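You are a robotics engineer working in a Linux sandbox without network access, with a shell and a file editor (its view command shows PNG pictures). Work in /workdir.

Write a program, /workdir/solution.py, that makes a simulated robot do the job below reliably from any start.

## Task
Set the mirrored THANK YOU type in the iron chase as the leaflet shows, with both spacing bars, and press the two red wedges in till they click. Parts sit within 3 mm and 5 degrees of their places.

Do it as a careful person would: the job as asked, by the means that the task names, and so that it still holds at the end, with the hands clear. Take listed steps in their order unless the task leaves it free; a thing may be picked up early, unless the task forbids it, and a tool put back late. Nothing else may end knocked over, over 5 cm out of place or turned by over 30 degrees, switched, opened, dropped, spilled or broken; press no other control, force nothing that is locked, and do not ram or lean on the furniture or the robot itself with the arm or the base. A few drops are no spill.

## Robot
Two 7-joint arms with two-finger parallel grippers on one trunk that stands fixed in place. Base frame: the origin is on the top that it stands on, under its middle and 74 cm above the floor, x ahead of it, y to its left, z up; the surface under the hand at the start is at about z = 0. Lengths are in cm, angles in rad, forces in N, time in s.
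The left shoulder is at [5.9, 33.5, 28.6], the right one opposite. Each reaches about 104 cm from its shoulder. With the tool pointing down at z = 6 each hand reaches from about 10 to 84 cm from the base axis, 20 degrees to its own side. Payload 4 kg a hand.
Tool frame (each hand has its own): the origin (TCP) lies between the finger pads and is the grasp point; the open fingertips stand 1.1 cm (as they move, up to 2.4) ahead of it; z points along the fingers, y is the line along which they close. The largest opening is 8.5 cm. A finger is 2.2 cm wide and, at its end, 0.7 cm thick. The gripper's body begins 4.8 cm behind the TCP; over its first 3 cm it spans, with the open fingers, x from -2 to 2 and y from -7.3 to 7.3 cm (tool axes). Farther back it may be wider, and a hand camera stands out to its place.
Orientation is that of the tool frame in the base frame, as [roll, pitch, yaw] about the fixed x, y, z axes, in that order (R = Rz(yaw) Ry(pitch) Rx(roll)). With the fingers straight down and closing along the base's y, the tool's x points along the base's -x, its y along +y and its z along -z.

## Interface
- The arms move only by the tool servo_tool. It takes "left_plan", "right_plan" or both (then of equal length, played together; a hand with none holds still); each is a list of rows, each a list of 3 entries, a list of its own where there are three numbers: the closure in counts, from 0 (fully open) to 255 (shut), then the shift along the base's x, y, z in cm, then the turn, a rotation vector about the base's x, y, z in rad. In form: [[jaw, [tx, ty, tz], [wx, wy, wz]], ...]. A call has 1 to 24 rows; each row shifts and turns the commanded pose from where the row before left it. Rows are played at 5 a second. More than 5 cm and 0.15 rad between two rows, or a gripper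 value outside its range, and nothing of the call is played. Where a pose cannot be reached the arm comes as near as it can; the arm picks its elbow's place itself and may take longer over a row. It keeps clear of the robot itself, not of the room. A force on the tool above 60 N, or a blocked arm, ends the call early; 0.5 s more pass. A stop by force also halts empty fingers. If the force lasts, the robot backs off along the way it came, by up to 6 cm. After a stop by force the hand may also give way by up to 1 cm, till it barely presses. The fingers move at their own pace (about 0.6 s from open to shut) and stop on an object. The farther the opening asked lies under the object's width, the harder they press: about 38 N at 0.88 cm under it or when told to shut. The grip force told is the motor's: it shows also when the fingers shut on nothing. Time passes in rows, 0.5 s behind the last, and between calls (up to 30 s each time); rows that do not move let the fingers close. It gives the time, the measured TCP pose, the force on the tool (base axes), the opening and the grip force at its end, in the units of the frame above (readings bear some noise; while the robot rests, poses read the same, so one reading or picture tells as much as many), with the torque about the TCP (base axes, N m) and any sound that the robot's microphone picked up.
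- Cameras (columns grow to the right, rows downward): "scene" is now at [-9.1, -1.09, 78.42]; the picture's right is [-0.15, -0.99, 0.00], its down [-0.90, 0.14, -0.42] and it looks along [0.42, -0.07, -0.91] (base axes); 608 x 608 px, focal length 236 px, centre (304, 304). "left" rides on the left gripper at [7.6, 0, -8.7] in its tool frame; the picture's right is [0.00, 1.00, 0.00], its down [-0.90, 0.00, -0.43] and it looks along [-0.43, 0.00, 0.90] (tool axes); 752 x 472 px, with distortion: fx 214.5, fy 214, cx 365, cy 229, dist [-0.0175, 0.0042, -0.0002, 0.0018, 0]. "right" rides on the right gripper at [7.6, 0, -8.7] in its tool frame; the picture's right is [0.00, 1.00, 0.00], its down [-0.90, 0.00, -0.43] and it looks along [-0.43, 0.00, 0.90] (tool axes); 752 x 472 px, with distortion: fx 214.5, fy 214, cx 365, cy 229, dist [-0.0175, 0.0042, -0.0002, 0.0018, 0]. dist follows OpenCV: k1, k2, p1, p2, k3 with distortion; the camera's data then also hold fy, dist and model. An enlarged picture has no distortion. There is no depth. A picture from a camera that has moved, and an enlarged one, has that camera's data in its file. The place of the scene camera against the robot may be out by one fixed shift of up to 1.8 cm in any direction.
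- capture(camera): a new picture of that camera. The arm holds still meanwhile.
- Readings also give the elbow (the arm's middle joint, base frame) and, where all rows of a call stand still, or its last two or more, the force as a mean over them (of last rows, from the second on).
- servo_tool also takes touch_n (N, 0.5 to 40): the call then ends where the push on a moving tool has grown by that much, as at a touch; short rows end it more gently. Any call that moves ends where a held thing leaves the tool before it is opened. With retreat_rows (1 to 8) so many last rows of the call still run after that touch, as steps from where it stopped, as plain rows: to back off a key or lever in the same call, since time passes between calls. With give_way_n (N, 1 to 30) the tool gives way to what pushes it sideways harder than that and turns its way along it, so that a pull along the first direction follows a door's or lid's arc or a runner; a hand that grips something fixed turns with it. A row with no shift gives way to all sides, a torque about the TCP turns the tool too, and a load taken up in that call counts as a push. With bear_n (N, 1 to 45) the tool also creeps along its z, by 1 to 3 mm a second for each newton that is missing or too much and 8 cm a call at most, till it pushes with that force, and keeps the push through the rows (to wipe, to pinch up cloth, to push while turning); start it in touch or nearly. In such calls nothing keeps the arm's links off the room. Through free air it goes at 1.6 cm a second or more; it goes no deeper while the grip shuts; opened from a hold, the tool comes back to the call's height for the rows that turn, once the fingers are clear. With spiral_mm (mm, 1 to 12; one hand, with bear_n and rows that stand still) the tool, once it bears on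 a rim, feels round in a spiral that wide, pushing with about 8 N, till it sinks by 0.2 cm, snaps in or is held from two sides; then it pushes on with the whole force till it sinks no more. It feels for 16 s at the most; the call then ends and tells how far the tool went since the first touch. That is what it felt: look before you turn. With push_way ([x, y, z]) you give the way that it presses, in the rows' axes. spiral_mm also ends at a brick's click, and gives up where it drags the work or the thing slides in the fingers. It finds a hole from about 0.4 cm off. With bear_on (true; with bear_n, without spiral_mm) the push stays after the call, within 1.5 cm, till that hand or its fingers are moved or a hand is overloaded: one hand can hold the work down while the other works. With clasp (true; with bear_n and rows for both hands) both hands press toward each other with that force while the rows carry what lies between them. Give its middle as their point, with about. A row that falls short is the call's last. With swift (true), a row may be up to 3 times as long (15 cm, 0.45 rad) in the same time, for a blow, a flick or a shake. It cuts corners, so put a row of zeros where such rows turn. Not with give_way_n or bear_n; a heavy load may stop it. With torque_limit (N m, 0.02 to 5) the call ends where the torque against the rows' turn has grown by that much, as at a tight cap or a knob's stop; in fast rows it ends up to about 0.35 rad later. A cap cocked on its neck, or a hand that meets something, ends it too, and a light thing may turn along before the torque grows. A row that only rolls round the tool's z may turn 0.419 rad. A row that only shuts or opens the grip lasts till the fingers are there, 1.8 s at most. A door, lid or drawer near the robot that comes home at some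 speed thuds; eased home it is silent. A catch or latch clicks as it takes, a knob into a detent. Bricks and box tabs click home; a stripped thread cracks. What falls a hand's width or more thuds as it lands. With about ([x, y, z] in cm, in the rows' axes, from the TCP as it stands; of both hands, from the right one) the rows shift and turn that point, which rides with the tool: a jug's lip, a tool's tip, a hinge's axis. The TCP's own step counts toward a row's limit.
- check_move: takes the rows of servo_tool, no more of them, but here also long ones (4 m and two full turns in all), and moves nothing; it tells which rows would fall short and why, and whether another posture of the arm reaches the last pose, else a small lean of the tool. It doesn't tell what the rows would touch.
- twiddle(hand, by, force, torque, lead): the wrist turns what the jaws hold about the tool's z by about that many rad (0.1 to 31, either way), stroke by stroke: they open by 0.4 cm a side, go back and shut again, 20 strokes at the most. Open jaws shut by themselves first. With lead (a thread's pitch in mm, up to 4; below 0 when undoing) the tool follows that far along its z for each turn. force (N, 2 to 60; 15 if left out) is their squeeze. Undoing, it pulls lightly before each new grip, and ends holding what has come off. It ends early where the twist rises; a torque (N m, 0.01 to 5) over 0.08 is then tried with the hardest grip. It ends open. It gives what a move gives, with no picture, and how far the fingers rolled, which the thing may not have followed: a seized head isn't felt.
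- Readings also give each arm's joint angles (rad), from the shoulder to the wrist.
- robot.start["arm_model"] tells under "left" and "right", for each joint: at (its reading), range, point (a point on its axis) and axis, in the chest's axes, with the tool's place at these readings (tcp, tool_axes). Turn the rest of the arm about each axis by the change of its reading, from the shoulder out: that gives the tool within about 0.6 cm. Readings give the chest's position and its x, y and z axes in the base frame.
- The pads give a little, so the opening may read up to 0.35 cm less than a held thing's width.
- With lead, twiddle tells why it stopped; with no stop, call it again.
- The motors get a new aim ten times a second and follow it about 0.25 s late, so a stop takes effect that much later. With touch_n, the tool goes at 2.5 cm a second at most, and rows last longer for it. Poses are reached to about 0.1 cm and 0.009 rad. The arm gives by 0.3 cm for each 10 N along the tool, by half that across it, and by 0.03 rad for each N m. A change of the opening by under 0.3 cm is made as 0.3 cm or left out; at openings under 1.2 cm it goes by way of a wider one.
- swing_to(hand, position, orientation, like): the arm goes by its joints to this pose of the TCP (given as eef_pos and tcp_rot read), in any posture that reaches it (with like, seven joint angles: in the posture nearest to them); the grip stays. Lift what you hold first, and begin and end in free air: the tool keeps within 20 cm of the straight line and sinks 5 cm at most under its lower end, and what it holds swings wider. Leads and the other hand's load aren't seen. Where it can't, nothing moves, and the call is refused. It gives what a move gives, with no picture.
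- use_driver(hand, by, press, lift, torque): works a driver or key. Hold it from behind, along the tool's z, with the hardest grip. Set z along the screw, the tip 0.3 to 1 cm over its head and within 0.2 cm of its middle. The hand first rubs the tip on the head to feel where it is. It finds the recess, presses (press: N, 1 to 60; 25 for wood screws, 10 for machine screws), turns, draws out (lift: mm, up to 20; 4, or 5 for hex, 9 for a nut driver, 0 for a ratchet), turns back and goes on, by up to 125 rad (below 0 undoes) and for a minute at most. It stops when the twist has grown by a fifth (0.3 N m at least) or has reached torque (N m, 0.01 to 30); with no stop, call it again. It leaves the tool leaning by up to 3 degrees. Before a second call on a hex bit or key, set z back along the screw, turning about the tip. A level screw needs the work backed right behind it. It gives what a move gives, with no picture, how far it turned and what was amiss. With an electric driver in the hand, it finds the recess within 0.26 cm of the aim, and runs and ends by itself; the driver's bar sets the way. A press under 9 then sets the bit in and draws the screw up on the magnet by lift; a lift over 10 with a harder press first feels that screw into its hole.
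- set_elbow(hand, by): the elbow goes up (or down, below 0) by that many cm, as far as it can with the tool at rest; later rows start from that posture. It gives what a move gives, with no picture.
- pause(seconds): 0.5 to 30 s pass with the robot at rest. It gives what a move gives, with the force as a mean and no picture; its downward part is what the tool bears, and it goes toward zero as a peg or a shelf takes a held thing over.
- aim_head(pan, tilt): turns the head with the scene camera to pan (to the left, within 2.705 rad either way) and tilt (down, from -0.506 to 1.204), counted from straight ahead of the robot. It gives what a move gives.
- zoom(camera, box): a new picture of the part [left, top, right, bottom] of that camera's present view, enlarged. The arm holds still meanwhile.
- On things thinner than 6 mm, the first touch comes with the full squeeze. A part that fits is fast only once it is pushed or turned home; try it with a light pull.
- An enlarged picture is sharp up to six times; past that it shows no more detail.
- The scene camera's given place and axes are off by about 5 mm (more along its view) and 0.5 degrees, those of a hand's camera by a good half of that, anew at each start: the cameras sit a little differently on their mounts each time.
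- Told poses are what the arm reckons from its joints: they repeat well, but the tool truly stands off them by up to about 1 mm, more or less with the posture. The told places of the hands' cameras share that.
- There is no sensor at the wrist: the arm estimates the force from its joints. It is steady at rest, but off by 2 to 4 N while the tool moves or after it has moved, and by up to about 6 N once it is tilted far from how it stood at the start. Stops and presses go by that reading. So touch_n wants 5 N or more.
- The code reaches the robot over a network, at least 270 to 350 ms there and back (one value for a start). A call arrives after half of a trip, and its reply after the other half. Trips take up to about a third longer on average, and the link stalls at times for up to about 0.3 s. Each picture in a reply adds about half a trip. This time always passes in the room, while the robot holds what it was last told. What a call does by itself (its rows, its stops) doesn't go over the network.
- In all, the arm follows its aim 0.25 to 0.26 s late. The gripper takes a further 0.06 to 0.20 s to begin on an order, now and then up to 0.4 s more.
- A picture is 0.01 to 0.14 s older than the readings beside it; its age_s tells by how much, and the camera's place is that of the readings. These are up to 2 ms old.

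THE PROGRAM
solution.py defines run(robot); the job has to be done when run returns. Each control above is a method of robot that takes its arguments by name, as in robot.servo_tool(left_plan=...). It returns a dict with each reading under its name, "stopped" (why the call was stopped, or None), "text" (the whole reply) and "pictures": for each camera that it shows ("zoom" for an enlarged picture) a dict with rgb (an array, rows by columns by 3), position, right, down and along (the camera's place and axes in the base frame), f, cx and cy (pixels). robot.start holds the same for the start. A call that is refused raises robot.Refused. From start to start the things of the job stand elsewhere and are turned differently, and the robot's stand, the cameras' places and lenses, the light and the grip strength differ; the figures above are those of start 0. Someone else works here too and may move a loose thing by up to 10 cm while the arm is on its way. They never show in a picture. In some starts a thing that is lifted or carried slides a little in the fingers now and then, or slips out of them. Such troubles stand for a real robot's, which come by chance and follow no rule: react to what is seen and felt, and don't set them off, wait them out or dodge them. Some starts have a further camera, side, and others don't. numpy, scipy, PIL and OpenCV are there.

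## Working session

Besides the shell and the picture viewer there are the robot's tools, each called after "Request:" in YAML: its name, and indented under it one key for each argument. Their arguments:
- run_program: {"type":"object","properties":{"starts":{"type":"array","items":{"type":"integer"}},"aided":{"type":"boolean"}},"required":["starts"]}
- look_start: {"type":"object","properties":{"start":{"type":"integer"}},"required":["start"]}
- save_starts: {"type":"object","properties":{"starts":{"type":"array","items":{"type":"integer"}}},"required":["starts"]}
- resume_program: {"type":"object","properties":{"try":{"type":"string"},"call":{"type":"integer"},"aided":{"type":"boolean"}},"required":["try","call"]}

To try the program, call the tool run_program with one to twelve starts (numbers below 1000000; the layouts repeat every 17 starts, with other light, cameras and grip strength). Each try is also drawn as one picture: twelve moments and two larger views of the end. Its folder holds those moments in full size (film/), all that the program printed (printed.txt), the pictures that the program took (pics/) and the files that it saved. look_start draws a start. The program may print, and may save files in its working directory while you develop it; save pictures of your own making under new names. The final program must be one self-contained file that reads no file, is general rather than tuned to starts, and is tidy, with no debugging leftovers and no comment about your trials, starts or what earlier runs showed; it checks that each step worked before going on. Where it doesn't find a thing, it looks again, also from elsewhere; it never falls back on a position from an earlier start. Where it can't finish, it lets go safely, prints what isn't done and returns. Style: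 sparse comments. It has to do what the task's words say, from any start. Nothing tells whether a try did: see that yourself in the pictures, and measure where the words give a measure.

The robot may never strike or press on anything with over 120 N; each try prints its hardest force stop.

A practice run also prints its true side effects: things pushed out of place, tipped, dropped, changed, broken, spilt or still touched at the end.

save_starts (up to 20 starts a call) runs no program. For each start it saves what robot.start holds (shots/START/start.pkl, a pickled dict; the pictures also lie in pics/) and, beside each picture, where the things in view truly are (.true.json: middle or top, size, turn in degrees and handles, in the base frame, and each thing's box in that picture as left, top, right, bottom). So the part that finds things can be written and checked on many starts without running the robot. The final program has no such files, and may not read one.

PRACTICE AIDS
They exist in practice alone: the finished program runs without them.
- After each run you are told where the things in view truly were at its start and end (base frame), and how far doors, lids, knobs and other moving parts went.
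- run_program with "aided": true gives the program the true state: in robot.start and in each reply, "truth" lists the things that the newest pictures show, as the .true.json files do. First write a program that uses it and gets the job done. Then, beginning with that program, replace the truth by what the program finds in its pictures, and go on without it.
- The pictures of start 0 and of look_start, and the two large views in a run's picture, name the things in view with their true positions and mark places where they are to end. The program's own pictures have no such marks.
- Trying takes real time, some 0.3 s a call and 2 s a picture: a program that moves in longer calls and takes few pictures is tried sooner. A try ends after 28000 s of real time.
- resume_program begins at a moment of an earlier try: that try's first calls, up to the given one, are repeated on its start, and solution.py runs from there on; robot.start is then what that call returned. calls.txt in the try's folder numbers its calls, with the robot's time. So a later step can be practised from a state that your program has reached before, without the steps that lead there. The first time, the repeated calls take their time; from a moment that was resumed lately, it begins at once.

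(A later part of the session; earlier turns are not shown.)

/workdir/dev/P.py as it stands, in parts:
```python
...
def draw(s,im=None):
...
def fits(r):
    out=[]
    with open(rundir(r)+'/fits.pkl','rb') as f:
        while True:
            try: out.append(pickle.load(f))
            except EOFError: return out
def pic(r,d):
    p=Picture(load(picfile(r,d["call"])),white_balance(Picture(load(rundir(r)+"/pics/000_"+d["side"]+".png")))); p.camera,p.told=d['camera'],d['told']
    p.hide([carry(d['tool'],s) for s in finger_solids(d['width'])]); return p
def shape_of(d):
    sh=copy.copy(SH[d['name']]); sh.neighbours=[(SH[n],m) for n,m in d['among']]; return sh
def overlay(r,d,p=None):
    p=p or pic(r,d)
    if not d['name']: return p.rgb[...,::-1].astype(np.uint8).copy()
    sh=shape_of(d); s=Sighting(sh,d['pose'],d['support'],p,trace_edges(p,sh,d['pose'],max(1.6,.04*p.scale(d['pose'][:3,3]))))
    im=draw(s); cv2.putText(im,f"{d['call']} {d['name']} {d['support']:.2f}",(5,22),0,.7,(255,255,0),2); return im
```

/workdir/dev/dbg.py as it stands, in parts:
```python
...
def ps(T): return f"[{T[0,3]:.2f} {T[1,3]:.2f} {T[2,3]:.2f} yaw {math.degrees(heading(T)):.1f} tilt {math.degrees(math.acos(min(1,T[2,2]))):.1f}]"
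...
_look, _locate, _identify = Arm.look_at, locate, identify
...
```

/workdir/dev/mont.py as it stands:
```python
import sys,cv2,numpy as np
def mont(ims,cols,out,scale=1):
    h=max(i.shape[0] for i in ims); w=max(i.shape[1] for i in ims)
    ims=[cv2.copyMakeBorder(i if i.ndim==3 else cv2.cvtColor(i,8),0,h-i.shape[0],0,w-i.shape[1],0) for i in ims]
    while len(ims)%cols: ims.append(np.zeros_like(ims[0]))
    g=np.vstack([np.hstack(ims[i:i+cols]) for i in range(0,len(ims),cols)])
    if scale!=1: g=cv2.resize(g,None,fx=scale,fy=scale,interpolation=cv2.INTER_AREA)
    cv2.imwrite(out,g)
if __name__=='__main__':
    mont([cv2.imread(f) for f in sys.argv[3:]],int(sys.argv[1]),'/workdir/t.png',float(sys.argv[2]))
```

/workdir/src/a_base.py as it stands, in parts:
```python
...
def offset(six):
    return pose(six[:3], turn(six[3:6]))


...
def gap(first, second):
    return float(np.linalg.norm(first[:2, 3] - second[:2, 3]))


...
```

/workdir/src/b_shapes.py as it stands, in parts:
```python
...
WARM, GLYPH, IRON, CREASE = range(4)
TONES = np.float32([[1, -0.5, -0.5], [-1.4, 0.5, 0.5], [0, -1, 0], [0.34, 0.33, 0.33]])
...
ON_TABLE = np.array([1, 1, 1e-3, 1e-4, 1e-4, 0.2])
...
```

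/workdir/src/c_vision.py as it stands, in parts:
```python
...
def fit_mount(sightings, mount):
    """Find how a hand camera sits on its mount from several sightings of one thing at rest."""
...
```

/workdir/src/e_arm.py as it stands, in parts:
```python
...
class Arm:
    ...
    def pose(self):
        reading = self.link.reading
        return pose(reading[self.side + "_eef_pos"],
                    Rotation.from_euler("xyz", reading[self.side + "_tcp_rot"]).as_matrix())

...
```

```bash
cd /workdir; sed -n 291,503p src/g_job*
```

```text
            height = (arm.pose @ inverse(load.grip))[2, 3]
            off = inverse(self.chase @ slot.pose) @ arm.pose @ inverse(load.grip)  #DBG
            log("  leg", np.array(leg[-1]), "at", off[:3, 3] + [0, 0, FLOOR], arm.link.reading[arm.side + "_force"], level=1 if arm.link.reading["stopped"] else 2)  #DBG
            if height > max(leg[-1][2] + 0.25, FLOOR + 0.45):
                log("TROUBLE caught")  #DBG
                arm.feel(self.tool_at(load, slot, 0.4 * first[0], first[1], height + 0.7), force=15)
                return False
        feet = carry(self.sight_load(arm, [(CHASE, self.chase)] + self.contents()), slot.shape.corners[::2])
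        log("  seat", ps(inverse(self.chase @ slot.pose) @ arm.pose @ inverse(load.grip)), feet[:, 2], level=2)  #DBG
        return feet[:, 2].max() < RIM - 0.15

    def shut_fingers(self, slot, x, y, z, tool):
        """A pose of the shut hand, turned like a given one, with its lowest edge at a place near the slot."""
        tips = carry(pose(axes=tool[:3, :3]), fingertips(0))
        lowest = np.average(tips, 0, np.exp((tips[:, 2].min() - tips[:, 2]) / 0.08))
        return pose(carry(self.chase, (slot.pose[0, 3] + x, slot.pose[1, 3] + y, z)) - [*lowest[:2], tips[:, 2].min()],
                    tool[:3, :3])

    def push_bar(self, arm, slot, tool):
        """Slide the bar home with the shut fingers, which may have to ride just over the rim."""
        behind, height = -(BAR.size[1] / 2 + 0.75), RIM - 0.5
        arm.opening = 0
        arm.move(self.shut_fingers(slot, 0, behind - BAR_GAP - 0.5, 3.6, tool))
        arm.grip(0)
        low = self.shut_fingers(slot, 0, behind - BAR_GAP - 0.5, height, tool)
        arm.feel(low, step=0.3)
        rise = arm.pose[2, 3] + 0.1 - low[2, 3]
        log("  pusher at", height + rise, arm.link.reading[arm.side + "_force"], level=2)  #DBG
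        if height + rise < FLOOR + BAR.height - 0.05:
            arm.move(raised(low, rise))
            arm.feel(self.shut_fingers(slot, 0, behind + 0.3, height + rise, tool), step=0.3, force=9)
            log("  pushed", carry(inverse(self.chase @ slot.pose), arm.pose[:3, 3]), arm.link.reading[arm.side + "_force"], level=2)  #DBG
            arm.move(raised(shifted(arm.aim, -0.6 * self.chase[:3, 1]), 0.5))
        arm.move(raised(arm.aim, 2.0), tool, step=1.5)

    def press_wedge(self, arm, slot, tool, force):
        top = FLOOR + WEDGE.height
        arm.opening = 0
        arm.move(self.shut_fingers(slot, 0, 0, top + 1.5, tool))
        arm.grip(0)
        arm.feel(self.shut_fingers(slot, 0, 0, top - 3.0, tool), step=0.22, force=force)
        log("  pressed", round(carry(arm.pose, fingertips(0))[:, 2].min() - top, 2), arm.link.reading[arm.side + "_force"])  #DBG
        arm.move(tool, step=1.5)

    def pusher(self, arm, slot):
        """The best pose for the empty hand over a slot, with little turning from where it is."""
        options = [(cost, raised(self.chase @ slot.pose @ hold.grip, LOOK_RISE))
                   for cost, hold in self.setting_holds(slot) if hold.arm is arm]
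        return min(options, key=lambda o: o[0] + 0.5 * twist(o[1], arm.aim), default=(0, arm.aim))[1]

    def sight_slot(self, arm, slot, picture=None):
        frame = self.chase @ slot.pose
        picture = picture or arm.look_at(carry(frame, slot.shape.hull(1.5)))
        shape = slot.shape.among(frame, [(CHASE, self.chase)] + self.contents(slot))
        sighting = locate(picture, shape, frame, 1.4, 0.2, IN_CHASE)
        log("  SET", slot.shape.name, ps(inverse(frame) @ sighting.pose), round(sighting.support, 2))  #DBG
        return sighting

    def sits_home(self, slot, *sightings):
        """Whether one clear sighting, or two faint ones, show the part in its slot."""
        place, corners = self.chase @ slot.pose, slot.shape.corners
        supports = [s.support for s in sightings
                    if np.abs(carry(inverse(place) @ s.pose, corners) - corners).max() < 0.25]
        clearest = max(s.support for s in sightings)
        return max(supports, default=0) >= 0.6 or (clearest < FOUND and sum(s >= 0.45 for s in supports) >= 2)

    def inspect(self, arm, slot):
        """Look at the part of a slot, from the side as well if need be. Gives if it is home, and the best sighting."""
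        sightings = [self.sight_slot(arm, slot)]
        for _, view in self.vantages(arm, (self.chase @ slot.pose)[:3, 3], 10.0)[:5]:
            if not self.sits_home(slot, *sightings) and sum(s.support >= SURE for s in sightings) < 2:
                self.travel(arm, view, OPEN)
                sightings.append(self.sight_slot(arm, slot))
        return self.sits_home(slot, *sightings), max(sightings, key=lambda s: s.support)

    def finish_part(self, arm, slot, clicks):
        """Push a released part home where it needs that, and check it."""
        for force in (32, 40, 40):
            if slot.shape in (BAR, WEDGE):
                tool = self.pusher(arm, slot)
                self.travel(arm, tool)
                if slot.shape is BAR:
                    self.push_bar(arm, slot, tool)
                else:
                    self.press_wedge(arm, slot, tool, force)
            arm.grip(max(arm.opening, 5.0))
            home, sighting = self.inspect(arm, slot)
            slot.done = home and (slot.shape is not WEDGE or self.link.clicks > clicks)
            if slot.done or slot.shape not in (BAR, WEDGE) or sighting.support < 0.6:
                break
        if not slot.done:
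            if sighting.support >= FOUND:
                self.loose.append(Part(slot.shape, sighting.pose, sighting.support))
            raise Trouble(f"the {slot.shape.name} is not in its place")

    def fill(self, slot):
        for part in self.loose:
            if part.shape in slot.shape.tumbled:
                return self.roll_over(part)
        if not any(p.shape is slot.shape for p in self.loose):
            self.search(slot.shape)
        part, hold, frame, stop = self.choose(slot)
        arm, clicks = hold.arm, self.link.clicks
        if stop is None and not arm.calibrated:
            with self.trying(hold, self.chase @ slot.pose):
                return self.calibrate(arm)
        with self.trying(hold, frame):
            self.pick(part, hold, frame)
        if stop is not None:
            return self.put_down(arm, stop)
        with self.trying(hold, self.chase @ slot.pose):
            if not any(self.insert(arm, slot, attempt) for attempt in range(3)):
                raise Trouble(f"the {slot.shape.name} does not go in")
        self.let_go(arm, 0.6 if slot.shape is BAR else 0.9)
        self.finish_part(arm, slot, clicks)

    # ---- when a step fails

    def search(self, shape):
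        """Go over the table again; then from other places, doubting what has been made out so far."""
        for shift in (0.0, 0.2, 0.37):
            self.survey(lambda count: any(p.shape is shape for p in self.loose), shift)
            if any(p.shape is shape for p in self.loose):
                return
            for part in self.loose:
                part.quality = min(part.quality, FOUND)
        raise Lost(f"the {shape.name} was not found")

    @property
    def working(self):
        return self.right if self.parked is self.left else self.left

    def recover(self, shape):
        """Get the working hand empty and clear, and look at what lies under it."""
        arm = self.working
        if arm.load and arm.width < arm.load.width - 0.5:
            arm.load = None
        if arm.load:
            self.put_aside(arm)
        else:
            place = arm.aim[:3, 3] * [1, 1, 0]
            arm.grip(max(arm.opening, arm.width + 0.8))
            arm.move(raised(arm.aim, max(0.5, 9 - arm.aim[2, 3])), step=1.5)
            self.look_near(arm, shape, place)
        if self.astray:
            self.find_chase_again(arm)

    def work_on(self, slot):
        reason = ""
        for _ in range(16):
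            try:
                self.fill(slot)
            except Lost:
                raise
            except Trouble as trouble:
                log("TROUBLE", trouble)  #DBG
                reason = str(trouble)
                print(f"Trying again: {reason}.")
                for _ in range(0 if isinstance(trouble, Blocked) and not self.working.load else 3):
                    with contextlib.suppress(Trouble):
                        self.recover(slot.shape)
                        break
                    log("TROUBLE in recovery")  #DBG
            if slot.done:
                return
        raise Trouble(reason)

    def check_all(self):
        """Look at the whole chase; a part that seems out of place gets a closer look."""
        views = {arm: self.vantages(arm, self.chase[:3, 3], 10.0) for arm in self.arms if arm.calibrated}
        arm = max(views, key=lambda a: len(views[a]) + 2 * (a is self.working))
        for _, view in views[arm][:1]:
            self.travel(arm, view, OPEN)
        picture = self.sight_chase(arm).picture
        for slot in [s for s in self.slots if not self.sits_home(s, self.sight_slot(arm, s, picture))]:
            slot.done = self.inspect(arm, slot)[0]

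    def do(self):
        self.first_look()
        save_map(self)  #DBG
        if self.chase is None:
            self.survey(lambda count: self.chase is not None, 0.2)
        if self.chase is None:
            raise Lost("the chase was not found")
        for slot in self.slots:
            self.work_on(slot)
        self.check_all()

    def withdraw(self):
        """Put down what is still held and take the hand away."""
        arm = self.working
        if arm.load:
            with contextlib.suppress(Trouble):
                self.put_aside(arm)
        if arm.load:
            with contextlib.suppress(Trouble):
                arm.feel(raised(arm.aim, -arm.aim[2, 3]))
                self.let_go(arm, 1.3)
        with contextlib.suppress(Trouble):
            self.park(arm)


def run(robot):
    job = Job(robot)
    try:
        job.do()
    except (Trouble, ArithmeticError, ValueError) as trouble:
        print(f"Stopped: {trouble}.")
    finally:
        job.withdraw()
    undone = [slot.shape.name for slot in job.slots if not slot.done]
    print(f"Not set: {', '.join(undone)}." if undone else "The type is set and both wedges have clicked.")
    log("END", undone)  #DBG
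```

```bash
cd /workdir; ls runs | tail -5; ls runs/039* | head -20; cat dev/P.py; cat dev/dbg.py; cat dev/lg.sh; cat dev/tr.sh
```

```text
039_start264
039_start276
039_start277
039_start4
039_start71
runs/039_start105:
calls.txt
film
film.png
fits.pkl
log.txt
map.png
pics
printed.txt
solution.py

runs/039_start130:
calls.txt
film
film.png
fits.pkl
log.txt
map.png
pics
printed.txt
import sys,glob,json,pickle,time,os
sys.path.insert(0,'/workdir/dev')
from mont import mont
for _f in sorted(glob.glob('/workdir/src/*.py')):
    exec(compile(open(_f).read(),_f,'exec'))
def load(f):
    p={k:(np.array(v) if isinstance(v,list) else v) for k,v in json.load(open(f[:-4]+'.json')).items()}
    p['rgb']=cv2.imread(f)[...,::-1].copy(); return p
def draw(s,im=None):
    p=s.picture
    if im is None: im=p.rgb[...,::-1].astype(np.uint8).copy()
    pts,_,k=s.shape.edges(carry(inverse(s.pose),p.eye))
    for u in p.project(carry(s.pose,pts)): cv2.circle(im,tuple(np.int32(u*16+.5)),16,(255,0,255),-1,cv2.LINE_AA,4)
    if s.edges:
        e=edge_errors(p,s.pose,s.edges)
        for u,x in zip(s.edges['pixels'],e):
            if abs(x)<max(.9,.022*p.scale(s.pose[:3,3])): cv2.circle(im,tuple(np.int32(u*16+.5)),20,(255,255,0),-1,cv2.LINE_AA,4)
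    return im

exec(open('/workdir/dev/dbg.py').read())
SH=dict(BLOCKS,bar=BAR,wedge=WEDGE,chase=CHASE)
def rundir(r): return glob.glob(f'/workdir/runs/{r}*')[0] if not os.path.isdir(str(r)) else r
def picfile(r,call):
    r=rundir(r)
    z=[int(l.split()[0]) for l in open(r+'/calls.txt') if l.split()[-1] in('zoom','capture')]
    fs=sorted((f for f in glob.glob(r+'/pics/*.png') if not os.path.basename(f).startswith('000') and (f.endswith('zoom.png') or f.endswith('scene.png'))),key=lambda f:int(os.path.basename(f).split('_')[0]))
    return fs[len(fs)-len(z)+z.index(call)]
def fits(r):
    out=[]
    with open(rundir(r)+'/fits.pkl','rb') as f:
        while True:
            try: out.append(pickle.load(f))
            except EOFError: return out
def pic(r,d):
    p=Picture(load(picfile(r,d["call"])),white_balance(Picture(load(rundir(r)+"/pics/000_"+d["side"]+".png")))); p.camera,p.told=d['camera'],d['told']
    p.hide([carry(d['tool'],s) for s in finger_solids(d['width'])]); return p
def shape_of(d):
    sh=copy.copy(SH[d['name']]); sh.neighbours=[(SH[n],m) for n,m in d['among']]; return sh
def overlay(r,d,p=None):
    p=p or pic(r,d)
    if not d['name']: return p.rgb[...,::-1].astype(np.uint8).copy()
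    sh=shape_of(d); s=Sighting(sh,d['pose'],d['support'],p,trace_edges(p,sh,d['pose'],max(1.6,.04*p.scale(d['pose'][:3,3]))))
    im=draw(s); cv2.putText(im,f"{d['call']} {d['name']} {d['support']:.2f}",(5,22),0,.7,(255,255,0),2); return im


LEVEL = 2
CLOCK = [None]
BENCH = []
np.set_printoptions(precision=2, suppress=True, linewidth=220)
_LOG = []
def log(*a, level=1):
    line = " ".join([("%6.1f" % CLOCK[0].reading["time"] if CLOCK[0] else "") + (" " if level == 1 else "~")] + [str(x) for x in a])
    if level <= LEVEL:
        if CLOCK[0] is None:
            print(line)
        else:
            with open("log.txt", "a") as f:
                f.write("%4d" % CLOCK[0].count + line + "\n")
            if str(a[0]).startswith(("END",)): print(line[:150])
def ps(T): return f"[{T[0,3]:.2f} {T[1,3]:.2f} {T[2,3]:.2f} yaw {math.degrees(heading(T)):.1f} tilt {math.degrees(math.acos(min(1,T[2,2]))):.1f}]"
_init, _call, _zoom, _over = Link.__init__, Link.call, Link.zoom, Link.overview
def _new(self, robot):
    _init(self, robot); CLOCK[0] = self; self.count = 0
def _c(self, control, **k):
    self.count += 1
    r = _call(self, control, **k)
    t = self.reading["text"]
    for l in t.splitlines():
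        if l.startswith("heard"): log("  HEARD", l[:200])
    if BENCH and BENCH[0].table.free.any() and self.reading["left_elbow"][1] + 8 > BENCH[0].table.wall: log("  ELBOW", self.reading["left_elbow"], "wall", BENCH[0].table.wall)
    return r
def _z(self, *a):
    self.count += 1
    return _zoom(self, *a)
def _o(self):
    self.count += 1
    return _over(self)
Link.__init__, Link.call, Link.zoom, Link.overview = _new, _c, _z, _o
_clear = Arm.clear_of_robot
def _cl(self, poses):
    self.link.count += 1
    return _clear(self, poses)
Arm.clear_of_robot = _cl
def save_map(b, name="map.png"):
    cv2.imwrite(name, cv2.resize(cv2.applyColorMap(np.uint8(np.clip(b.heights() * 8, 0, 255)), cv2.COLORMAP_JET)[::-1, ::-1], None, fx=2, fy=2))
import pickle
_look, _locate, _identify = Arm.look_at, locate, identify
def _lk(self, points=None):
    p = _look(self, points); p.tag = dict(call=self.link.count, tool=self.pose, width=self.width, side=self.side)
    return p
Arm.look_at = _lk
def _dump(kind, picture, s, **more):
    if CLOCK[0] is not None and hasattr(picture, "tag"):
        with open("fits.pkl", "ab") as f:
            pickle.dump(dict(picture.tag, kind=kind, camera=picture.camera, told=picture.told, name=s and s.shape.name, pose=s and s.pose, support=s and s.support,
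                             among=s and [(o.name, into) for o, into in s.shape.neighbours], **more), f)
def locate(picture, shape, guess, *a, **k):
    s = _locate(picture, shape, guess, *a, **k); _dump("locate", picture, s, guess=guess, args=a, kw=k)
    return s
def identify(picture, place, *a, **k):
    s = _identify(picture, place, *a, **k); _dump("identify", picture, s, guess=place, args=a, kw=k)
    return s

_bi = Bench.__init__
def _nb(self, robot):
    _bi(self, robot); BENCH.append(self)
Bench.__init__ = _nb
#!/bin/bash
# lg.sh rundir : main log lines
grep -v -E "^ *[0-9]+ +[0-9.]+~" $1/log.txt | grep -v -E "found|  view|  chase None" | cut -c1-${2:-170}
#!/bin/bash
# troubles only
for r in "$@"; do echo "== $r"; grep -v -E "^ *[0-9]+ +[0-9.]+~" $r/log.txt | grep -E "TROUBLE|check:|worst|  go |ELBOW|HEARD|pressed|miss|gone|leg|stop:|via|again|END" | grep -v "changed by as much" | sed 's/would fall short//' | cut -c1-175; done
```

```bash
cd /workdir; grep -h " mount " runs/039*/log.txt | cut -c1-260; echo; grep -n -E "chase|mount|TROUBLE|PLAN" runs/039_start263/log.txt | cut -c1-220 | sed -n 1,80p
```

```text
  60 101.9   mount left [-186.79  -93.14   -1.61    3.12    1.63    1.  ] [31.16 56.40 0.00 yaw -89.8 tilt 0.0] [('[31.17 56.40 0.00 yaw -89.8 tilt 0.0]', 0.9), ('[31.15 56.40 -0.00 yaw -89.8 tilt 0.0]', 0.96), ('[31.16 56.41 0.00 yaw -89.9 tilt 0.0]', 0.89)]
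  75 111.8   mount left [  38.78 -372.18 -307.04    4.24   -1.31   -0.7 ] [32.85 62.48 -0.00 yaw -93.9 tilt 0.0] [('[32.85 62.46 -0.00 yaw -93.9 tilt 0.0]', 0.93), ('[32.81 62.49 -0.00 yaw -94.0 tilt 0.0]', 0.89), ('[32.86 62.49 0.00 yaw -93.9 tilt 0.0]', 0.89
  74 108.0   mount right [  0.94  78.31 -70.12   1.9    0.34   0.1 ] [33.99 -3.18 -0.00 yaw -95.3 tilt 0.0] [('[33.98 -3.18 0.00 yaw -95.3 tilt 0.0]', 0.89), ('[33.99 -3.17 -0.00 yaw -95.2 tilt 0.0]', 0.8), ('[33.99 -3.18 -0.00 yaw -95.3 tilt 0.0]', 0.86)]
 300 450.3   mount left [-173.36  165.74  288.12   -2.54    1.66    0.54] [33.89 -3.14 0.00 yaw -95.2 tilt 0.0] [('[33.92 -3.16 0.00 yaw -95.2 tilt 0.0]', 0.65), ('[33.86 -3.14 0.00 yaw -95.2 tilt 0.0]', 0.95), ('[33.90 -3.11 0.00 yaw -95.2 tilt 0.0]', 0.78)]
  70 109.5   mount left [ 272.85  109.21 -233.58   -0.15    4.33    0.9 ] [31.14 56.37 -0.00 yaw -90.4 tilt 0.0] [('[31.16 56.37 -0.00 yaw -90.4 tilt 0.0]', 0.85), ('[31.13 56.36 -0.00 yaw -90.4 tilt 0.0]', 0.83), ('[31.12 56.38 -0.00 yaw -90.5 tilt 0.0]', 0.8
  69  96.4   mount left [ -85.55 -152.94   12.35    2.57    0.14   -6.41] [30.72 25.95 -0.00 yaw -77.7 tilt 0.0] [('[30.71 25.97 -0.00 yaw -77.7 tilt 0.0]', 0.85), ('[30.76 25.96 0.00 yaw -77.7 tilt 0.0]', 0.88), ('[30.70 25.93 0.00 yaw -77.7 tilt 0.0]', 0.74)
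 324 479.2   mount right [-284.1  -100.45  365.79    1.42   -0.44    0.51] [30.87 25.93 0.00 yaw -77.7 tilt 0.0] [('[30.88 25.93 0.00 yaw -77.7 tilt 0.0]', 0.94), ('[30.86 25.92 0.00 yaw -77.7 tilt 0.0]', 0.89), ('[30.87 25.94 0.00 yaw -77.6 tilt 0.0]', 0.86)]
  66  93.2   mount left [ -30.52   39.68 -205.09   -5.05   -0.6    -0.7 ] [32.86 62.51 -0.00 yaw -94.0 tilt 0.0] [('[32.86 62.49 -0.00 yaw -93.9 tilt 0.0]', 0.99), ('[32.83 62.52 -0.00 yaw -94.0 tilt 0.0]', 0.9), ('[32.87 62.52 -0.00 yaw -94.0 tilt 0.0]', 0.87
  64  96.7   mount left [-374.88  357.7   -89.48   -4.49   -3.4     6.28] [29.04 38.60 -0.00 yaw -95.4 tilt 0.0] [('[29.04 38.61 -0.00 yaw -95.3 tilt 0.0]', 0.87), ('[29.05 38.59 -0.00 yaw -95.4 tilt 0.0]', 0.82), ('[29.03 38.59 -0.00 yaw -95.4 tilt 0.0]', 0.7
 323 498.0   mount right [  25.51   59.71 -402.98    0.57   -5.03   -2.3 ] [29.18 38.76 -0.00 yaw -95.2 tilt 0.0] [('[29.20 38.75 -0.00 yaw -95.2 tilt 0.0]', 0.69), ('[29.12 38.77 -0.00 yaw -95.2 tilt 0.0]', 0.56), ('[29.24 38.75 -0.00 yaw -95.3 tilt 0.0]', 0.
  66  97.5   mount left [-367.57  -90.32 -258.81    9.05   -4.9    -1.7 ] [33.54 47.17 -0.00 yaw -95.4 tilt 0.0] [('[33.54 47.18 -0.00 yaw -95.3 tilt 0.0]', 0.89), ('[33.54 47.15 -0.00 yaw -95.4 tilt 0.0]', 0.82), ('[33.52 47.16 -0.00 yaw -95.4 tilt 0.0]', 0.7
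  77 105.8   mount right [318.67  71.97  36.94   1.65  -1.16  -1.16] [33.26 -4.45 -0.00 yaw -90.1 tilt 0.0] [('[33.24 -4.45 -0.00 yaw -90.1 tilt 0.0]', 0.89), ('[33.27 -4.44 -0.00 yaw -90.1 tilt 0.0]', 0.9), ('[33.27 -4.46 0.00 yaw -90.0 tilt 0.0]', 0.8)]
 124 180.2   mount left [ -8.22  88.82 -14.36  -0.68   1.29   0.5 ] [33.25 -4.54 -0.00 yaw -89.8 tilt 0.0] [('[33.24 -4.54 -0.00 yaw -89.7 tilt 0.0]', 0.85), ('[33.26 -4.54 -0.00 yaw -89.7 tilt 0.0]', 0.98), ('[33.26 -4.55 0.00 yaw -89.8 tilt 0.0]', 0.85)]
  80 122.2   mount left [413.82 145.65 851.67   4.27   1.85  -0.07] [16.35 -18.18 0.00 yaw 88.3 tilt 0.0] [('[16.34 -18.17 0.00 yaw 88.3 tilt 0.0]', 0.89), ('[16.37 -18.18 0.00 yaw 88.3 tilt 0.0]', 0.88), ('[16.36 -18.22 0.00 yaw 88.3 tilt 0.0]', 0.84)]
  86 117.0   mount right [-63.97 -15.45 -19.76  -1.49  -1.25  -0.7 ] [33.19 -4.49 -0.00 yaw -90.0 tilt 0.0] [('[33.18 -4.49 0.00 yaw -90.0 tilt 0.0]', 0.89), ('[33.20 -4.48 -0.00 yaw -90.0 tilt 0.0]', 0.84), ('[33.20 -4.49 0.00 yaw -90.0 tilt 0.0]', 0.82)]
 135 194.1   mount left [ 48.49  64.67 401.73   0.86  -1.26  -0.96] [33.22 -4.48 0.00 yaw -90.1 tilt 0.0] [('[33.21 -4.49 0.00 yaw -90.2 tilt 0.0]', 0.8), ('[33.22 -4.47 0.00 yaw -90.1 tilt 0.0]', 0.92), ('[33.24 -4.48 0.00 yaw -90.1 tilt 0.0]', 0.83)]
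  71  98.7   mount left [   8.36 -461.24  140.37   -1.55    1.14    0.36] [31.08 56.50 0.00 yaw -90.1 tilt 0.0] [('[31.10 56.50 0.00 yaw -90.1 tilt 0.0]', 0.98), ('[31.08 56.47 0.00 yaw -90.1 tilt 0.0]', 0.85), ('[31.07 56.50 0.00 yaw -90.1 tilt 0.0]', 0.83)]

1:   2   0.0~     chase? [28.3  39.47] 0.6617920994758606
2:   2   0.0    chase ('[28.61 39.06 -0.34 yaw -95.0 tilt 0.2]', 0.9731492400169373)
85:  41  55.5  PLAN K ('left', 0, 0.0) cost 2.0 [19.99 56.11 0.00 yaw -12.3 tilt 0.0] 
94:  50  72.8    chase [28.50 38.52 -0.24 yaw -94.9 tilt 0.3] 0.86
100:  56  82.5    chase [29.52 38.27 -0.28 yaw -95.0 tilt 0.2] 0.82
108:  64  96.7    chase [28.89 39.12 -0.23 yaw -95.0 tilt 0.4] 0.73
110:  64  96.7   mount left [-374.88  357.7   -89.48   -4.49   -3.4     6.28] [29.04 38.60 -0.00 yaw -95.4 tilt 0.0] [('[29.04 38.61 -0.00 yaw -95.3 tilt 0.0]', 0.87), ('[29.05 38.59 -0.00 yaw -95.4 tilt 0.0]', 0.82), ('
111:  64  96.7  PLAN K ('left', 0, 0.0) cost 0.5 [19.99 56.11 0.00 yaw -12.3 tilt 0.0] 
123:  76 115.2~   chase [29.03 38.62 -0.00 yaw -95.4 tilt 0.0] 0.73
131:  84 128.3  PLAN N ('left', 1, -0.3) cost 5.5 [43.79 52.04 0.00 yaw 52.0 tilt 0.0] via [27.00 54.00 0.00 yaw 0.0 tilt 0.0]
145:  99 151.8  PLAN N ('left', 0, 0.0) cost 0.0 [27.00 54.00 0.00 yaw 180.0 tilt 0.0] 
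160: 114 172.9~   chase [29.05 38.63 -0.00 yaw -95.4 tilt 0.0] 0.73
168: 122 185.8  PLAN A ('left', 0, -0.3) cost 2.7 [25.89 26.34 0.00 yaw 87.9 tilt 0.0] 
187: 142 218.2~   chase [29.05 38.60 -0.00 yaw -95.2 tilt 0.0] 0.69
195: 150 230.8  PLAN H ('left', 1, -0.6) cost 6.4 [11.58 42.01 0.00 yaw -38.9 tilt 0.0] via [21.00 54.00 0.00 yaw 0.0 tilt 0.0]
207: 165 254.8  PLAN H ('left', 0, 0.0) cost 0.0 [21.00 54.00 0.00 yaw 180.0 tilt 0.0] 
223: 181 277.0~   chase [29.08 38.64 -0.00 yaw -95.4 tilt 0.0] 0.78
231: 189 290.4  PLAN T ('left', 0, 0.0) cost 0.0 [32.75 19.90 0.00 yaw -117.7 tilt 0.0] 
241: 199 302.3~   chase [29.03 38.66 -0.00 yaw -95.3 tilt 0.0] 0.74
251: 209 317.6  PLAN bar ('left', 0, 0.0) cost 0.0 [41.44 65.85 0.00 yaw -73.4 tilt 0.0] 
263: 221 334.5~   chase [29.01 38.60 -0.00 yaw -95.4 tilt 0.0] 0.71
281: 239 365.7  PLAN heart ('left', 0, 0.0) cost 0.7 [31.20 69.69 0.00 yaw 97.5 tilt 0.0] 
301: 259 397.4~   chase [29.05 38.56 -0.00 yaw -95.3 tilt 0.0] 0.88
309: 267 410.2  PLAN U ('left', 0, -0.3) cost 2.6 [19.89 19.79 0.00 yaw 129.4 tilt 0.0] 
324: 283 434.8~   chase [29.05 38.62 -0.00 yaw -95.3 tilt 0.0] 0.8
332: 291 448.0  PLAN O ('left', 0, -0.15) cost 0.9 [34.77 55.16 0.00 yaw -127.4 tilt 0.0] 
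342: 301 460.3~   chase [29.02 38.59 -0.00 yaw -95.3 tilt 0.0] 0.63
350: 309 473.3  PLAN Y ('right', 0, 0.15) cost 3.9 [23.57 14.19 0.00 yaw 13.9 tilt 0.0] 
356: 315 487.2~   chase [29.12 38.62 -0.38 yaw -95.2 tilt 0.2] 0.68
360: 319 492.9    chase [29.31 38.40 0.01 yaw -95.4 tilt 0.2] 0.49
364: 323 498.0    chase [29.46 38.79 -0.11 yaw -95.9 tilt 0.9] 0.59
365: 323 498.0   mount right [  25.51   59.71 -402.98    0.57   -5.03   -2.3 ] [29.18 38.76 -0.00 yaw -95.2 tilt 0.0] [('[29.20 38.75 -0.00 yaw -95.2 tilt 0.0]', 0.69), ('[29.12 38.77 -0.00 yaw -95.2 tilt 0.0]', 0.56), (
366: 323 498.0  PLAN Y ('right', 0, 0.15) cost 2.5 [23.57 14.19 0.00 yaw 13.9 tilt 0.0] 
379: 337 518.2    chase [29.07 38.88 -0.00 yaw -95.0 tilt 0.0] 0.48
387: 345 531.2  PLAN star ('left', 0, -0.3) cost 2.6 [17.06 72.72 0.00 yaw 166.8 tilt 0.0] 
405: 364 561.7    chase [29.05 38.54 -0.00 yaw -95.3 tilt 0.0] 0.72
415: 374 577.0  PLAN bar ('left', 0, 0.3) cost 8.0 [31.60 80.30 0.00 yaw 62.3 tilt 0.0] via [31.00 76.00 0.00 yaw 0.0 tilt 0.0]
428: 390 604.0  PLAN bar ('left', 0, -0.3) cost 2.6 [31.00 76.00 0.00 yaw 180.0 tilt 0.0] 
440: 402 620.5~   chase [29.09 38.65 -0.00 yaw -95.1 tilt 0.0] 0.68
458: 420 649.2  PLAN wedge ('left', 1, -0.15) cost 1.4 [40.16 21.33 0.00 yaw 132.5 tilt 0.0] 
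477: 439 681.9~   chase [29.05 38.59 -0.00 yaw -95.4 tilt 0.0] 0.96
493: 454 706.2  PLAN wedge ('right', 1, -0.15) cost 6.4 [43.21 32.25 0.00 yaw -56.3 tilt 0.0] 
515: 476 737.5  TROUBLE there is no clear way
524: 488 762.2  PLAN wedge ('right', 0, 0.15) cost 1.9 [37.00 24.00 0.00 yaw -101.4 tilt 0.0] 
536: 500 777.2    chase [29.24 38.98 -0.00 yaw -93.3 tilt 0.0] 0.39
537: 500 777.2  TROUBLE the chase is not where it was
544: 509 790.4~     chase? [29.07 38.62] 0.4190768003463745
545: 509 790.4    chase again ('[29.05 38.81 -0.15 yaw -95.4 tilt 0.6]', 0.8684210777282715)
546: 509 790.4  PLAN wedge ('left', 1, -0.3) cost 2.6 [21.00 26.00 0.00 yaw -95.0 tilt 0.0] 
562: 526 818.5    chase [29.04 38.60 -0.00 yaw -95.4 tilt 0.0] 0.98
580: 545 847.4~   chase [29.06 38.58 -0.00 yaw -95.4 tilt 0.0] 0.97
```

```bash
cd /workdir; cat > dev/c263.py <<'E'
exec(open('/workdir/dev/P.py').read())
r='039_start263'
F=[d for d in fits(r) if d['side']=='right' and d['name']=='chase']
for d in F: print(d['call'],d['kind'],round(d['support'],2),ps(d['pose']),d['args'])
ims=[overlay(r,d) for d in F[-6:]]
cv2.imwrite('/workdir/t.png',mont(ims,2) if 0 else np.vstack([np.hstack([cv2.resize(i,(752,472)) for i in ims[k:k+2]]) for k in (0,2,4)]))
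E
python3 dev/c263.py
```

```text
315 locate 0.68 [29.12 38.62 -0.38 yaw -95.2 tilt 0.2] (1.2, 0.05, array([1.  , 1.  , 0.5 , 0.01, 0.01, 0.2 ]), 0.25)
319 locate 0.49 [29.31 38.40 0.01 yaw -95.4 tilt 0.2] (1.2, 0.05, array([1.  , 1.  , 0.5 , 0.01, 0.01, 0.2 ]), 0.25)
323 locate 0.59 [29.46 38.79 -0.11 yaw -95.9 tilt 0.9] (1.2, 0.05, array([1.  , 1.  , 0.5 , 0.01, 0.01, 0.2 ]), 0.25)
337 locate 0.48 [29.07 38.88 -0.00 yaw -95.0 tilt 0.0] (0.6, 0.05, array([1. , 1. , 0. , 0. , 0. , 0.2]), 0.25)
500 locate 0.39 [29.24 38.98 -0.00 yaw -93.3 tilt 0.0] (0.6, 0.05, array([1. , 1. , 0. , 0. , 0. , 0.2]), 0.25)
509 locate 0.87 [29.05 38.81 -0.15 yaw -95.4 tilt 0.6] (0.8, 0.03, array([1.  , 1.  , 0.5 , 0.01, 0.01, 0.2 ]), 0.3)
509 locate 0.48 [29.38 39.30 -0.21 yaw -4.7 tilt 1.9] (0.8, 0.03, array([1.  , 1.  , 0.5 , 0.01, 0.01, 0.2 ]), 0.3)
509 locate 0.8 [29.06 38.81 -0.16 yaw 84.7 tilt 0.6] (0.8, 0.03, array([1.  , 1.  , 0.5 , 0.01, 0.01, 0.2 ]), 0.3)
509 locate 0.62 [28.98 38.81 0.82 yaw 174.7 tilt 1.1] (0.8, 0.03, array([1.  , 1.  , 0.5 , 0.01, 0.01, 0.2 ]), 0.3)
```

View /workdir/t.png

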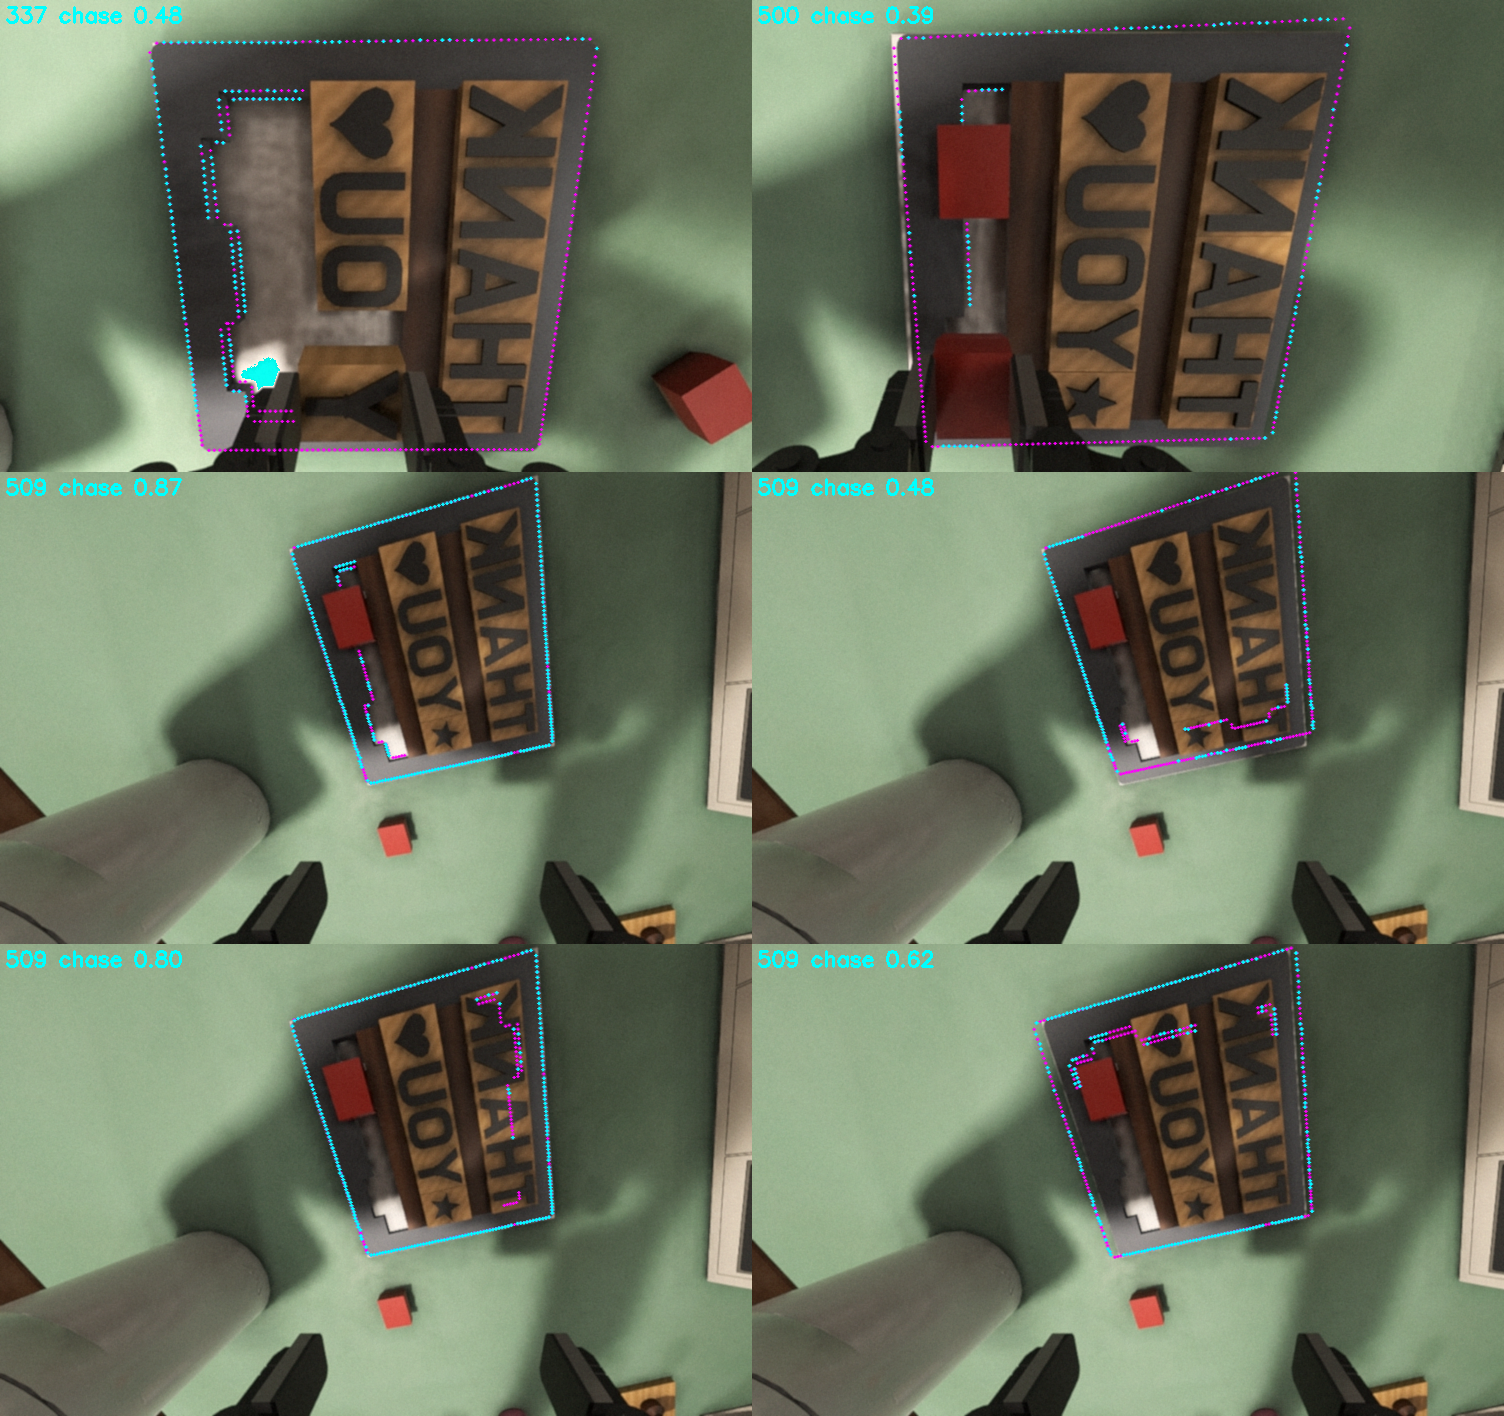

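```bash
cd /workdir; cat > dev/iron.py <<'E'
exec(open('/workdir/dev/P.py').read())
LEVEL=0
import multiprocessing as mp
cv2.setNumThreads(1)
variants={'0':[0,-1,0],'w1':[.5,-2,.5],'w2':[1,-3,1],'w1.5':[1.05,-2.5,.45],'w3':[2,-4,1]}
def one(r):
    F=[d for d in fits(r) if d['name']=='chase' and d['kind']=='locate' and d['args'][0] in(0.6,1.2)]
    out=[]
    for d in F:
        p=pic(r,d); sh=shape_of(d); row=[]
        for k,v in variants.items():
            TONES[IRON]=v
            s=_locate(p,sh,d['guess'],*d['args'],**d['kw'])
            row.append((s.support,gap(s.pose,d['guess']),s.pose[2,3]))
        out.append((r[-8:],d['call'],d['side'],d['args'][0],row))
    return out
rs=sorted(glob.glob('/workdir/runs/039_*'))
with mp.Pool(2) as pool: res=sum(pool.map(one,rs),[])
pickle.dump(res,open('/tmp/iron.pkl','wb'))
for reach in (1.2,0.6):
    a=np.array([x[4] for x in res if x[3]==reach])
    print(reach,len(a))
    for i,k in enumerate(variants): print(k,'support pct',np.percentile(a[:,i,0],[0,5,25,50]),'gap',np.percentile(a[:,i,1],[50,90,99,100]).round(3))
for x in res:
    if min(y[0] for y in x[4])<0.62: print(x[:4],[tuple(np.round(y,2).tolist()) for y in x[4]])
E
time OMP_NUM_THREADS=1 python3 dev/iron.py
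```

```text
1.2 51
0 support pct [0.49 0.68 0.83 0.86] gap [0.32 0.86 1.27 1.34]
w1 support pct [0.5  0.78 0.86 0.9 ] gap [0.32 0.86 1.27 1.34]
w2 support pct [0.61 0.79 0.87 0.91] gap [0.32 0.86 1.27 1.34]
w1.5 support pct [0.5  0.78 0.86 0.91] gap [0.32 0.86 1.27 1.34]
w3 support pct [0.61 0.8  0.87 0.91] gap [0.32 0.86 1.27 1.34]
0.6 183
0 support pct [0.39 0.58 0.72 0.81] gap [0.04 0.09 0.22 0.4 ]
w1 support pct [0.37 0.64 0.76 0.84] gap [0.04 0.08 0.21 0.26]
w2 support pct [0.52 0.65 0.77 0.85] gap [0.04 0.09 0.22 0.26]
w1.5 support pct [0.5  0.65 0.76 0.84] gap [0.04 0.09 0.22 0.26]
w3 support pct [0.55 0.65 0.76 0.85] gap [0.04 0.09 0.21 0.26]
('start130', 249, 'left', 0.6) [(0.58, 0.02, -0.0), (0.56, 0.02, -0.0), (0.56, 0.09, -0.0), (0.56, 0.09, -0.0), (0.56, 0.09, -0.0)]
('start130', 367, 'left', 0.6) [(0.5, 0.07, -0.0), (0.5, 0.07, -0.0), (0.52, 0.07, -0.0), (0.53, 0.08, -0.0), (0.81, 0.11, -0.0)]
('start249', 79, 'left', 0.6) [(0.53, 0.05, -0.0), (0.53, 0.05, -0.0), (0.53, 0.05, -0.0), (0.5, 0.06, -0.0), (0.55, 0.18, -0.0)]
('start249', 193, 'left', 0.6) [(0.6, 0.05, -0.0), (0.68, 0.05, -0.0), (0.72, 0.05, -0.0), (0.68, 0.04, -0.0), (0.68, 0.04, -0.0)]
('start263', 319, 'right', 1.2) [(0.49, 0.34, 0.01), (0.5, 0.33, 0.02), (0.72, 0.1, -0.44), (0.5, 0.33, 0.03), (0.77, 0.1, -0.44)]
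('start263', 323, 'right', 1.2) [(0.59, 0.46, -0.11), (0.6, 0.37, -0.1), (0.61, 0.37, -0.1), (0.62, 0.35, -0.13), (0.61, 0.37, -0.09)]
('start263', 337, 'right', 0.6) [(0.48, 0.16, -0.0), (0.62, 0.15, -0.0), (0.67, 0.14, -0.0), (0.65, 0.14, -0.0), (0.68, 0.14, -0.0)]
('start263', 500, 'right', 0.6) [(0.39, 0.4, -0.0), (0.37, 0.03, -0.0), (0.69, 0.25, -0.0), (0.66, 0.25, -0.0), (0.69, 0.26, -0.0)]
('start264', 194, 'left', 0.6) [(0.57, 0.07, -0.0), (0.64, 0.07, -0.0), (0.65, 0.07, -0.0), (0.64, 0.07, -0.0), (0.64, 0.07, -0.0)]
('start264', 367, 'left', 0.6) [(0.6, 0.02, -0.0), (0.77, 0.02, -0.0), (0.77, 0.02, -0.0), (0.76, 0.02, -0.0), (0.76, 0.02, -0.0)]
('9_start4', 290, 'left', 0.6) [(0.58, 0.04, 0.0), (0.6, 0.04, 0.0), (0.6, 0.04, 0.0), (0.6, 0.04, 0.0), (0.6, 0.04, 0.0)]
('9_start4', 389, 'right', 0.6) [(0.57, 0.03, 0.0), (0.72, 0.03, 0.0), (0.82, 0.03, 0.0), (0.76, 0.03, 0.0), (0.82, 0.03, 0.0)]
('_start71', 210, 'left', 0.6) [(0.55, 0.01, 0.0), (0.64, 0.01, 0.0), (0.65, 0.01, 0.0), (0.65, 0.01, 0.0), (0.65, 0.01, 0.0)]
('_start71', 259, 'left', 0.6) [(0.58, 0.03, 0.0), (0.67, 0.03, 0.0), (0.68, 0.03, 0.0), (0.67, 0.03, 0.0), (0.68, 0.03, 0.0)]
('_start71', 408, 'left', 0.6) [(0.5, 0.04, 0.0), (0.52, 0.04, 0.0), (0.57, 0.04, 0.0), (0.54, 0.04, 0.0), (0.58, 0.04, 0.0)]
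real	0m38.714s
user	1m5.988s
sys	0m4.068s
```

```bash
cd /workdir; ls -d runs/*/fits.pkl | wc -l; ls -d runs/*/fits.pkl | sed 's/_start.*//' | sort | uniq -c; cat > dev/cal.py <<'E'
exec(open('/workdir/dev/P.py').read())
LEVEL=0
r='039_start263'
F=[d for d in fits(r) if d['side']=='right' and d['name']=='chase']
for tone in ([0,-1,0],[1,-3,1],[2,-4,1]):
    TONES[IRON]=tone
    S=[_locate(pic(r,d),shape_of(d),d['guess'],*d['args']) for d in F[:3]]
    mount=np.zeros(6)
    for it in range(4):
        mount,chase=fit_mount(S,mount)
        for s in S: s.picture.camera=s.picture.told@offset(mount)
        S=[_locate(s.picture,s.shape,chase,0.5,0.03,ON_TABLE,0.25) for s in S]
        print(tone,it,mount*1000,ps(chase),[(ps(s.pose),round(s.support,2)) for s in S])
cv2.imwrite('/workdir/t.png',np.vstack([cv2.resize(draw(s),(1128,708)) for s in S[1:]]))
E
python3 dev/cal.py
```

```text
71
      4 runs/012
      2 runs/015
      4 runs/017
     12 runs/018
      6 runs/019
     12 runs/020
      3 runs/023
      4 runs/024
     12 runs/025
     12 runs/039
[0, -1, 0] 0 [   9.04   91.82 -357.72    2.41   -4.87   -2.31] [29.17 38.75 -0.00 yaw -95.2 tilt 0.0] [('[29.18 38.76 -0.00 yaw -95.2 tilt 0.0]', 0.68), ('[29.11 38.78 -0.00 yaw -95.2 tilt 0.0]', 0.5), ('[29.21 38.75 -0.00 yaw -95.3 tilt 0.0]', 0.48)]
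[0, -1, 0] 1 [  27.18   66.28 -397.69    0.59   -5.08   -2.32] [29.17 38.76 -0.00 yaw -95.2 tilt 0.0] [('[29.19 38.75 -0.00 yaw -95.2 tilt 0.0]', 0.69), ('[29.12 38.76 -0.00 yaw -95.2 tilt 0.0]', 0.56), ('[29.19 38.75 -0.00 yaw -95.3 tilt 0.0]', 0.51)]
[0, -1, 0] 2 [  24.61   76.04 -402.92    0.59   -4.69   -2.15] [29.17 38.75 -0.00 yaw -95.2 tilt 0.0] [('[29.19 38.74 -0.00 yaw -95.2 tilt 0.0]', 0.69), ('[29.12 38.75 -0.00 yaw -95.2 tilt 0.0]', 0.56), ('[29.19 38.75 -0.00 yaw -95.3 tilt 0.0]', 0.51)]
[0, -1, 0] 3 [  27.77   78.52 -402.05    0.55   -4.78   -2.19] [29.17 38.74 -0.00 yaw -95.2 tilt 0.0] [('[29.18 38.74 -0.00 yaw -95.2 tilt 0.0]', 0.69), ('[29.12 38.75 -0.00 yaw -95.2 tilt 0.0]', 0.56), ('[29.19 38.74 -0.00 yaw -95.3 tilt 0.0]', 0.51)]
[1, -3, 1] 0 [  43.83  161.9  -358.54    1.77   -5.08   -2.42] [29.11 38.70 -0.00 yaw -95.1 tilt 0.0] [('[29.13 38.70 -0.00 yaw -95.2 tilt 0.0]', 0.78), ('[29.10 38.69 -0.00 yaw -95.1 tilt 0.0]', 0.65), ('[29.11 38.70 -0.00 yaw -95.3 tilt 0.0]', 0.77)]
[1, -3, 1] 1 [  45.57  166.58 -367.65    1.32   -4.8    -2.3 ] [29.11 38.69 -0.00 yaw -95.2 tilt 0.0] [('[29.13 38.69 -0.00 yaw -95.2 tilt 0.0]', 0.78), ('[29.10 38.67 -0.00 yaw -95.2 tilt 0.0]', 0.69), ('[29.12 38.69 -0.00 yaw -95.3 tilt 0.0]', 0.77)]
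[1, -3, 1] 2 [  47.7   168.43 -367.87    1.39   -4.85   -2.32] [29.11 38.69 -0.00 yaw -95.2 tilt 0.0] [('[29.13 38.69 -0.00 yaw -95.2 tilt 0.0]', 0.78), ('[29.10 38.67 -0.00 yaw -95.2 tilt 0.0]', 0.69), ('[29.12 38.69 -0.00 yaw -95.3 tilt 0.0]', 0.77)]
[1, -3, 1] 3 [  47.99  168.31 -367.66    1.39   -4.87   -2.33] [29.11 38.69 -0.00 yaw -95.2 tilt 0.0] [('[29.13 38.69 -0.00 yaw -95.2 tilt 0.0]', 0.78), ('[29.10 38.67 -0.00 yaw -95.2 tilt 0.0]', 0.69), ('[29.12 38.69 -0.00 yaw -95.3 tilt 0.0]', 0.77)]
[2, -4, 1] 0 [  41.95  169.81 -367.27    1.84   -4.77   -2.26] [29.11 38.69 -0.00 yaw -95.2 tilt 0.0] [('[29.13 38.70 -0.00 yaw -95.2 tilt 0.0]', 0.77), ('[29.09 38.68 -0.00 yaw -95.2 tilt 0.0]', 0.75), ('[29.11 38.70 -0.00 yaw -95.2 tilt 0.0]', 0.81)]
[2, -4, 1] 1 [  48.93  171.87 -370.68    1.54   -4.89   -2.32] [29.11 38.69 -0.00 yaw -95.2 tilt 0.0] [('[29.13 38.69 -0.00 yaw -95.2 tilt 0.0]', 0.77), ('[29.09 38.67 -0.00 yaw -95.2 tilt 0.0]', 0.76), ('[29.12 38.70 -0.00 yaw -95.2 tilt 0.0]', 0.8)]
[2, -4, 1] 2 [  50.37  171.41 -370.74    1.53   -4.95   -2.35] [29.11 38.69 -0.00 yaw -95.2 tilt 0.0] [('[29.13 38.69 -0.00 yaw -95.2 tilt 0.0]', 0.77), ('[29.09 38.67 -0.00 yaw -95.2 tilt 0.0]', 0.76), ('[29.12 38.70 -0.00 yaw -95.2 tilt 0.0]', 0.8)]
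[2, -4, 1] 3 [  50.24  171.36 -370.76    1.53   -4.95   -2.35] [29.11 38.69 -0.00 yaw -95.2 tilt 0.0] [('[29.13 38.69 -0.00 yaw -95.2 tilt 0.0]', 0.77), ('[29.09 38.67 -0.00 yaw -95.2 tilt 0.0]', 0.76), ('[29.12 38.70 -0.00 yaw -95.2 tilt 0.0]', 0.8)]
```

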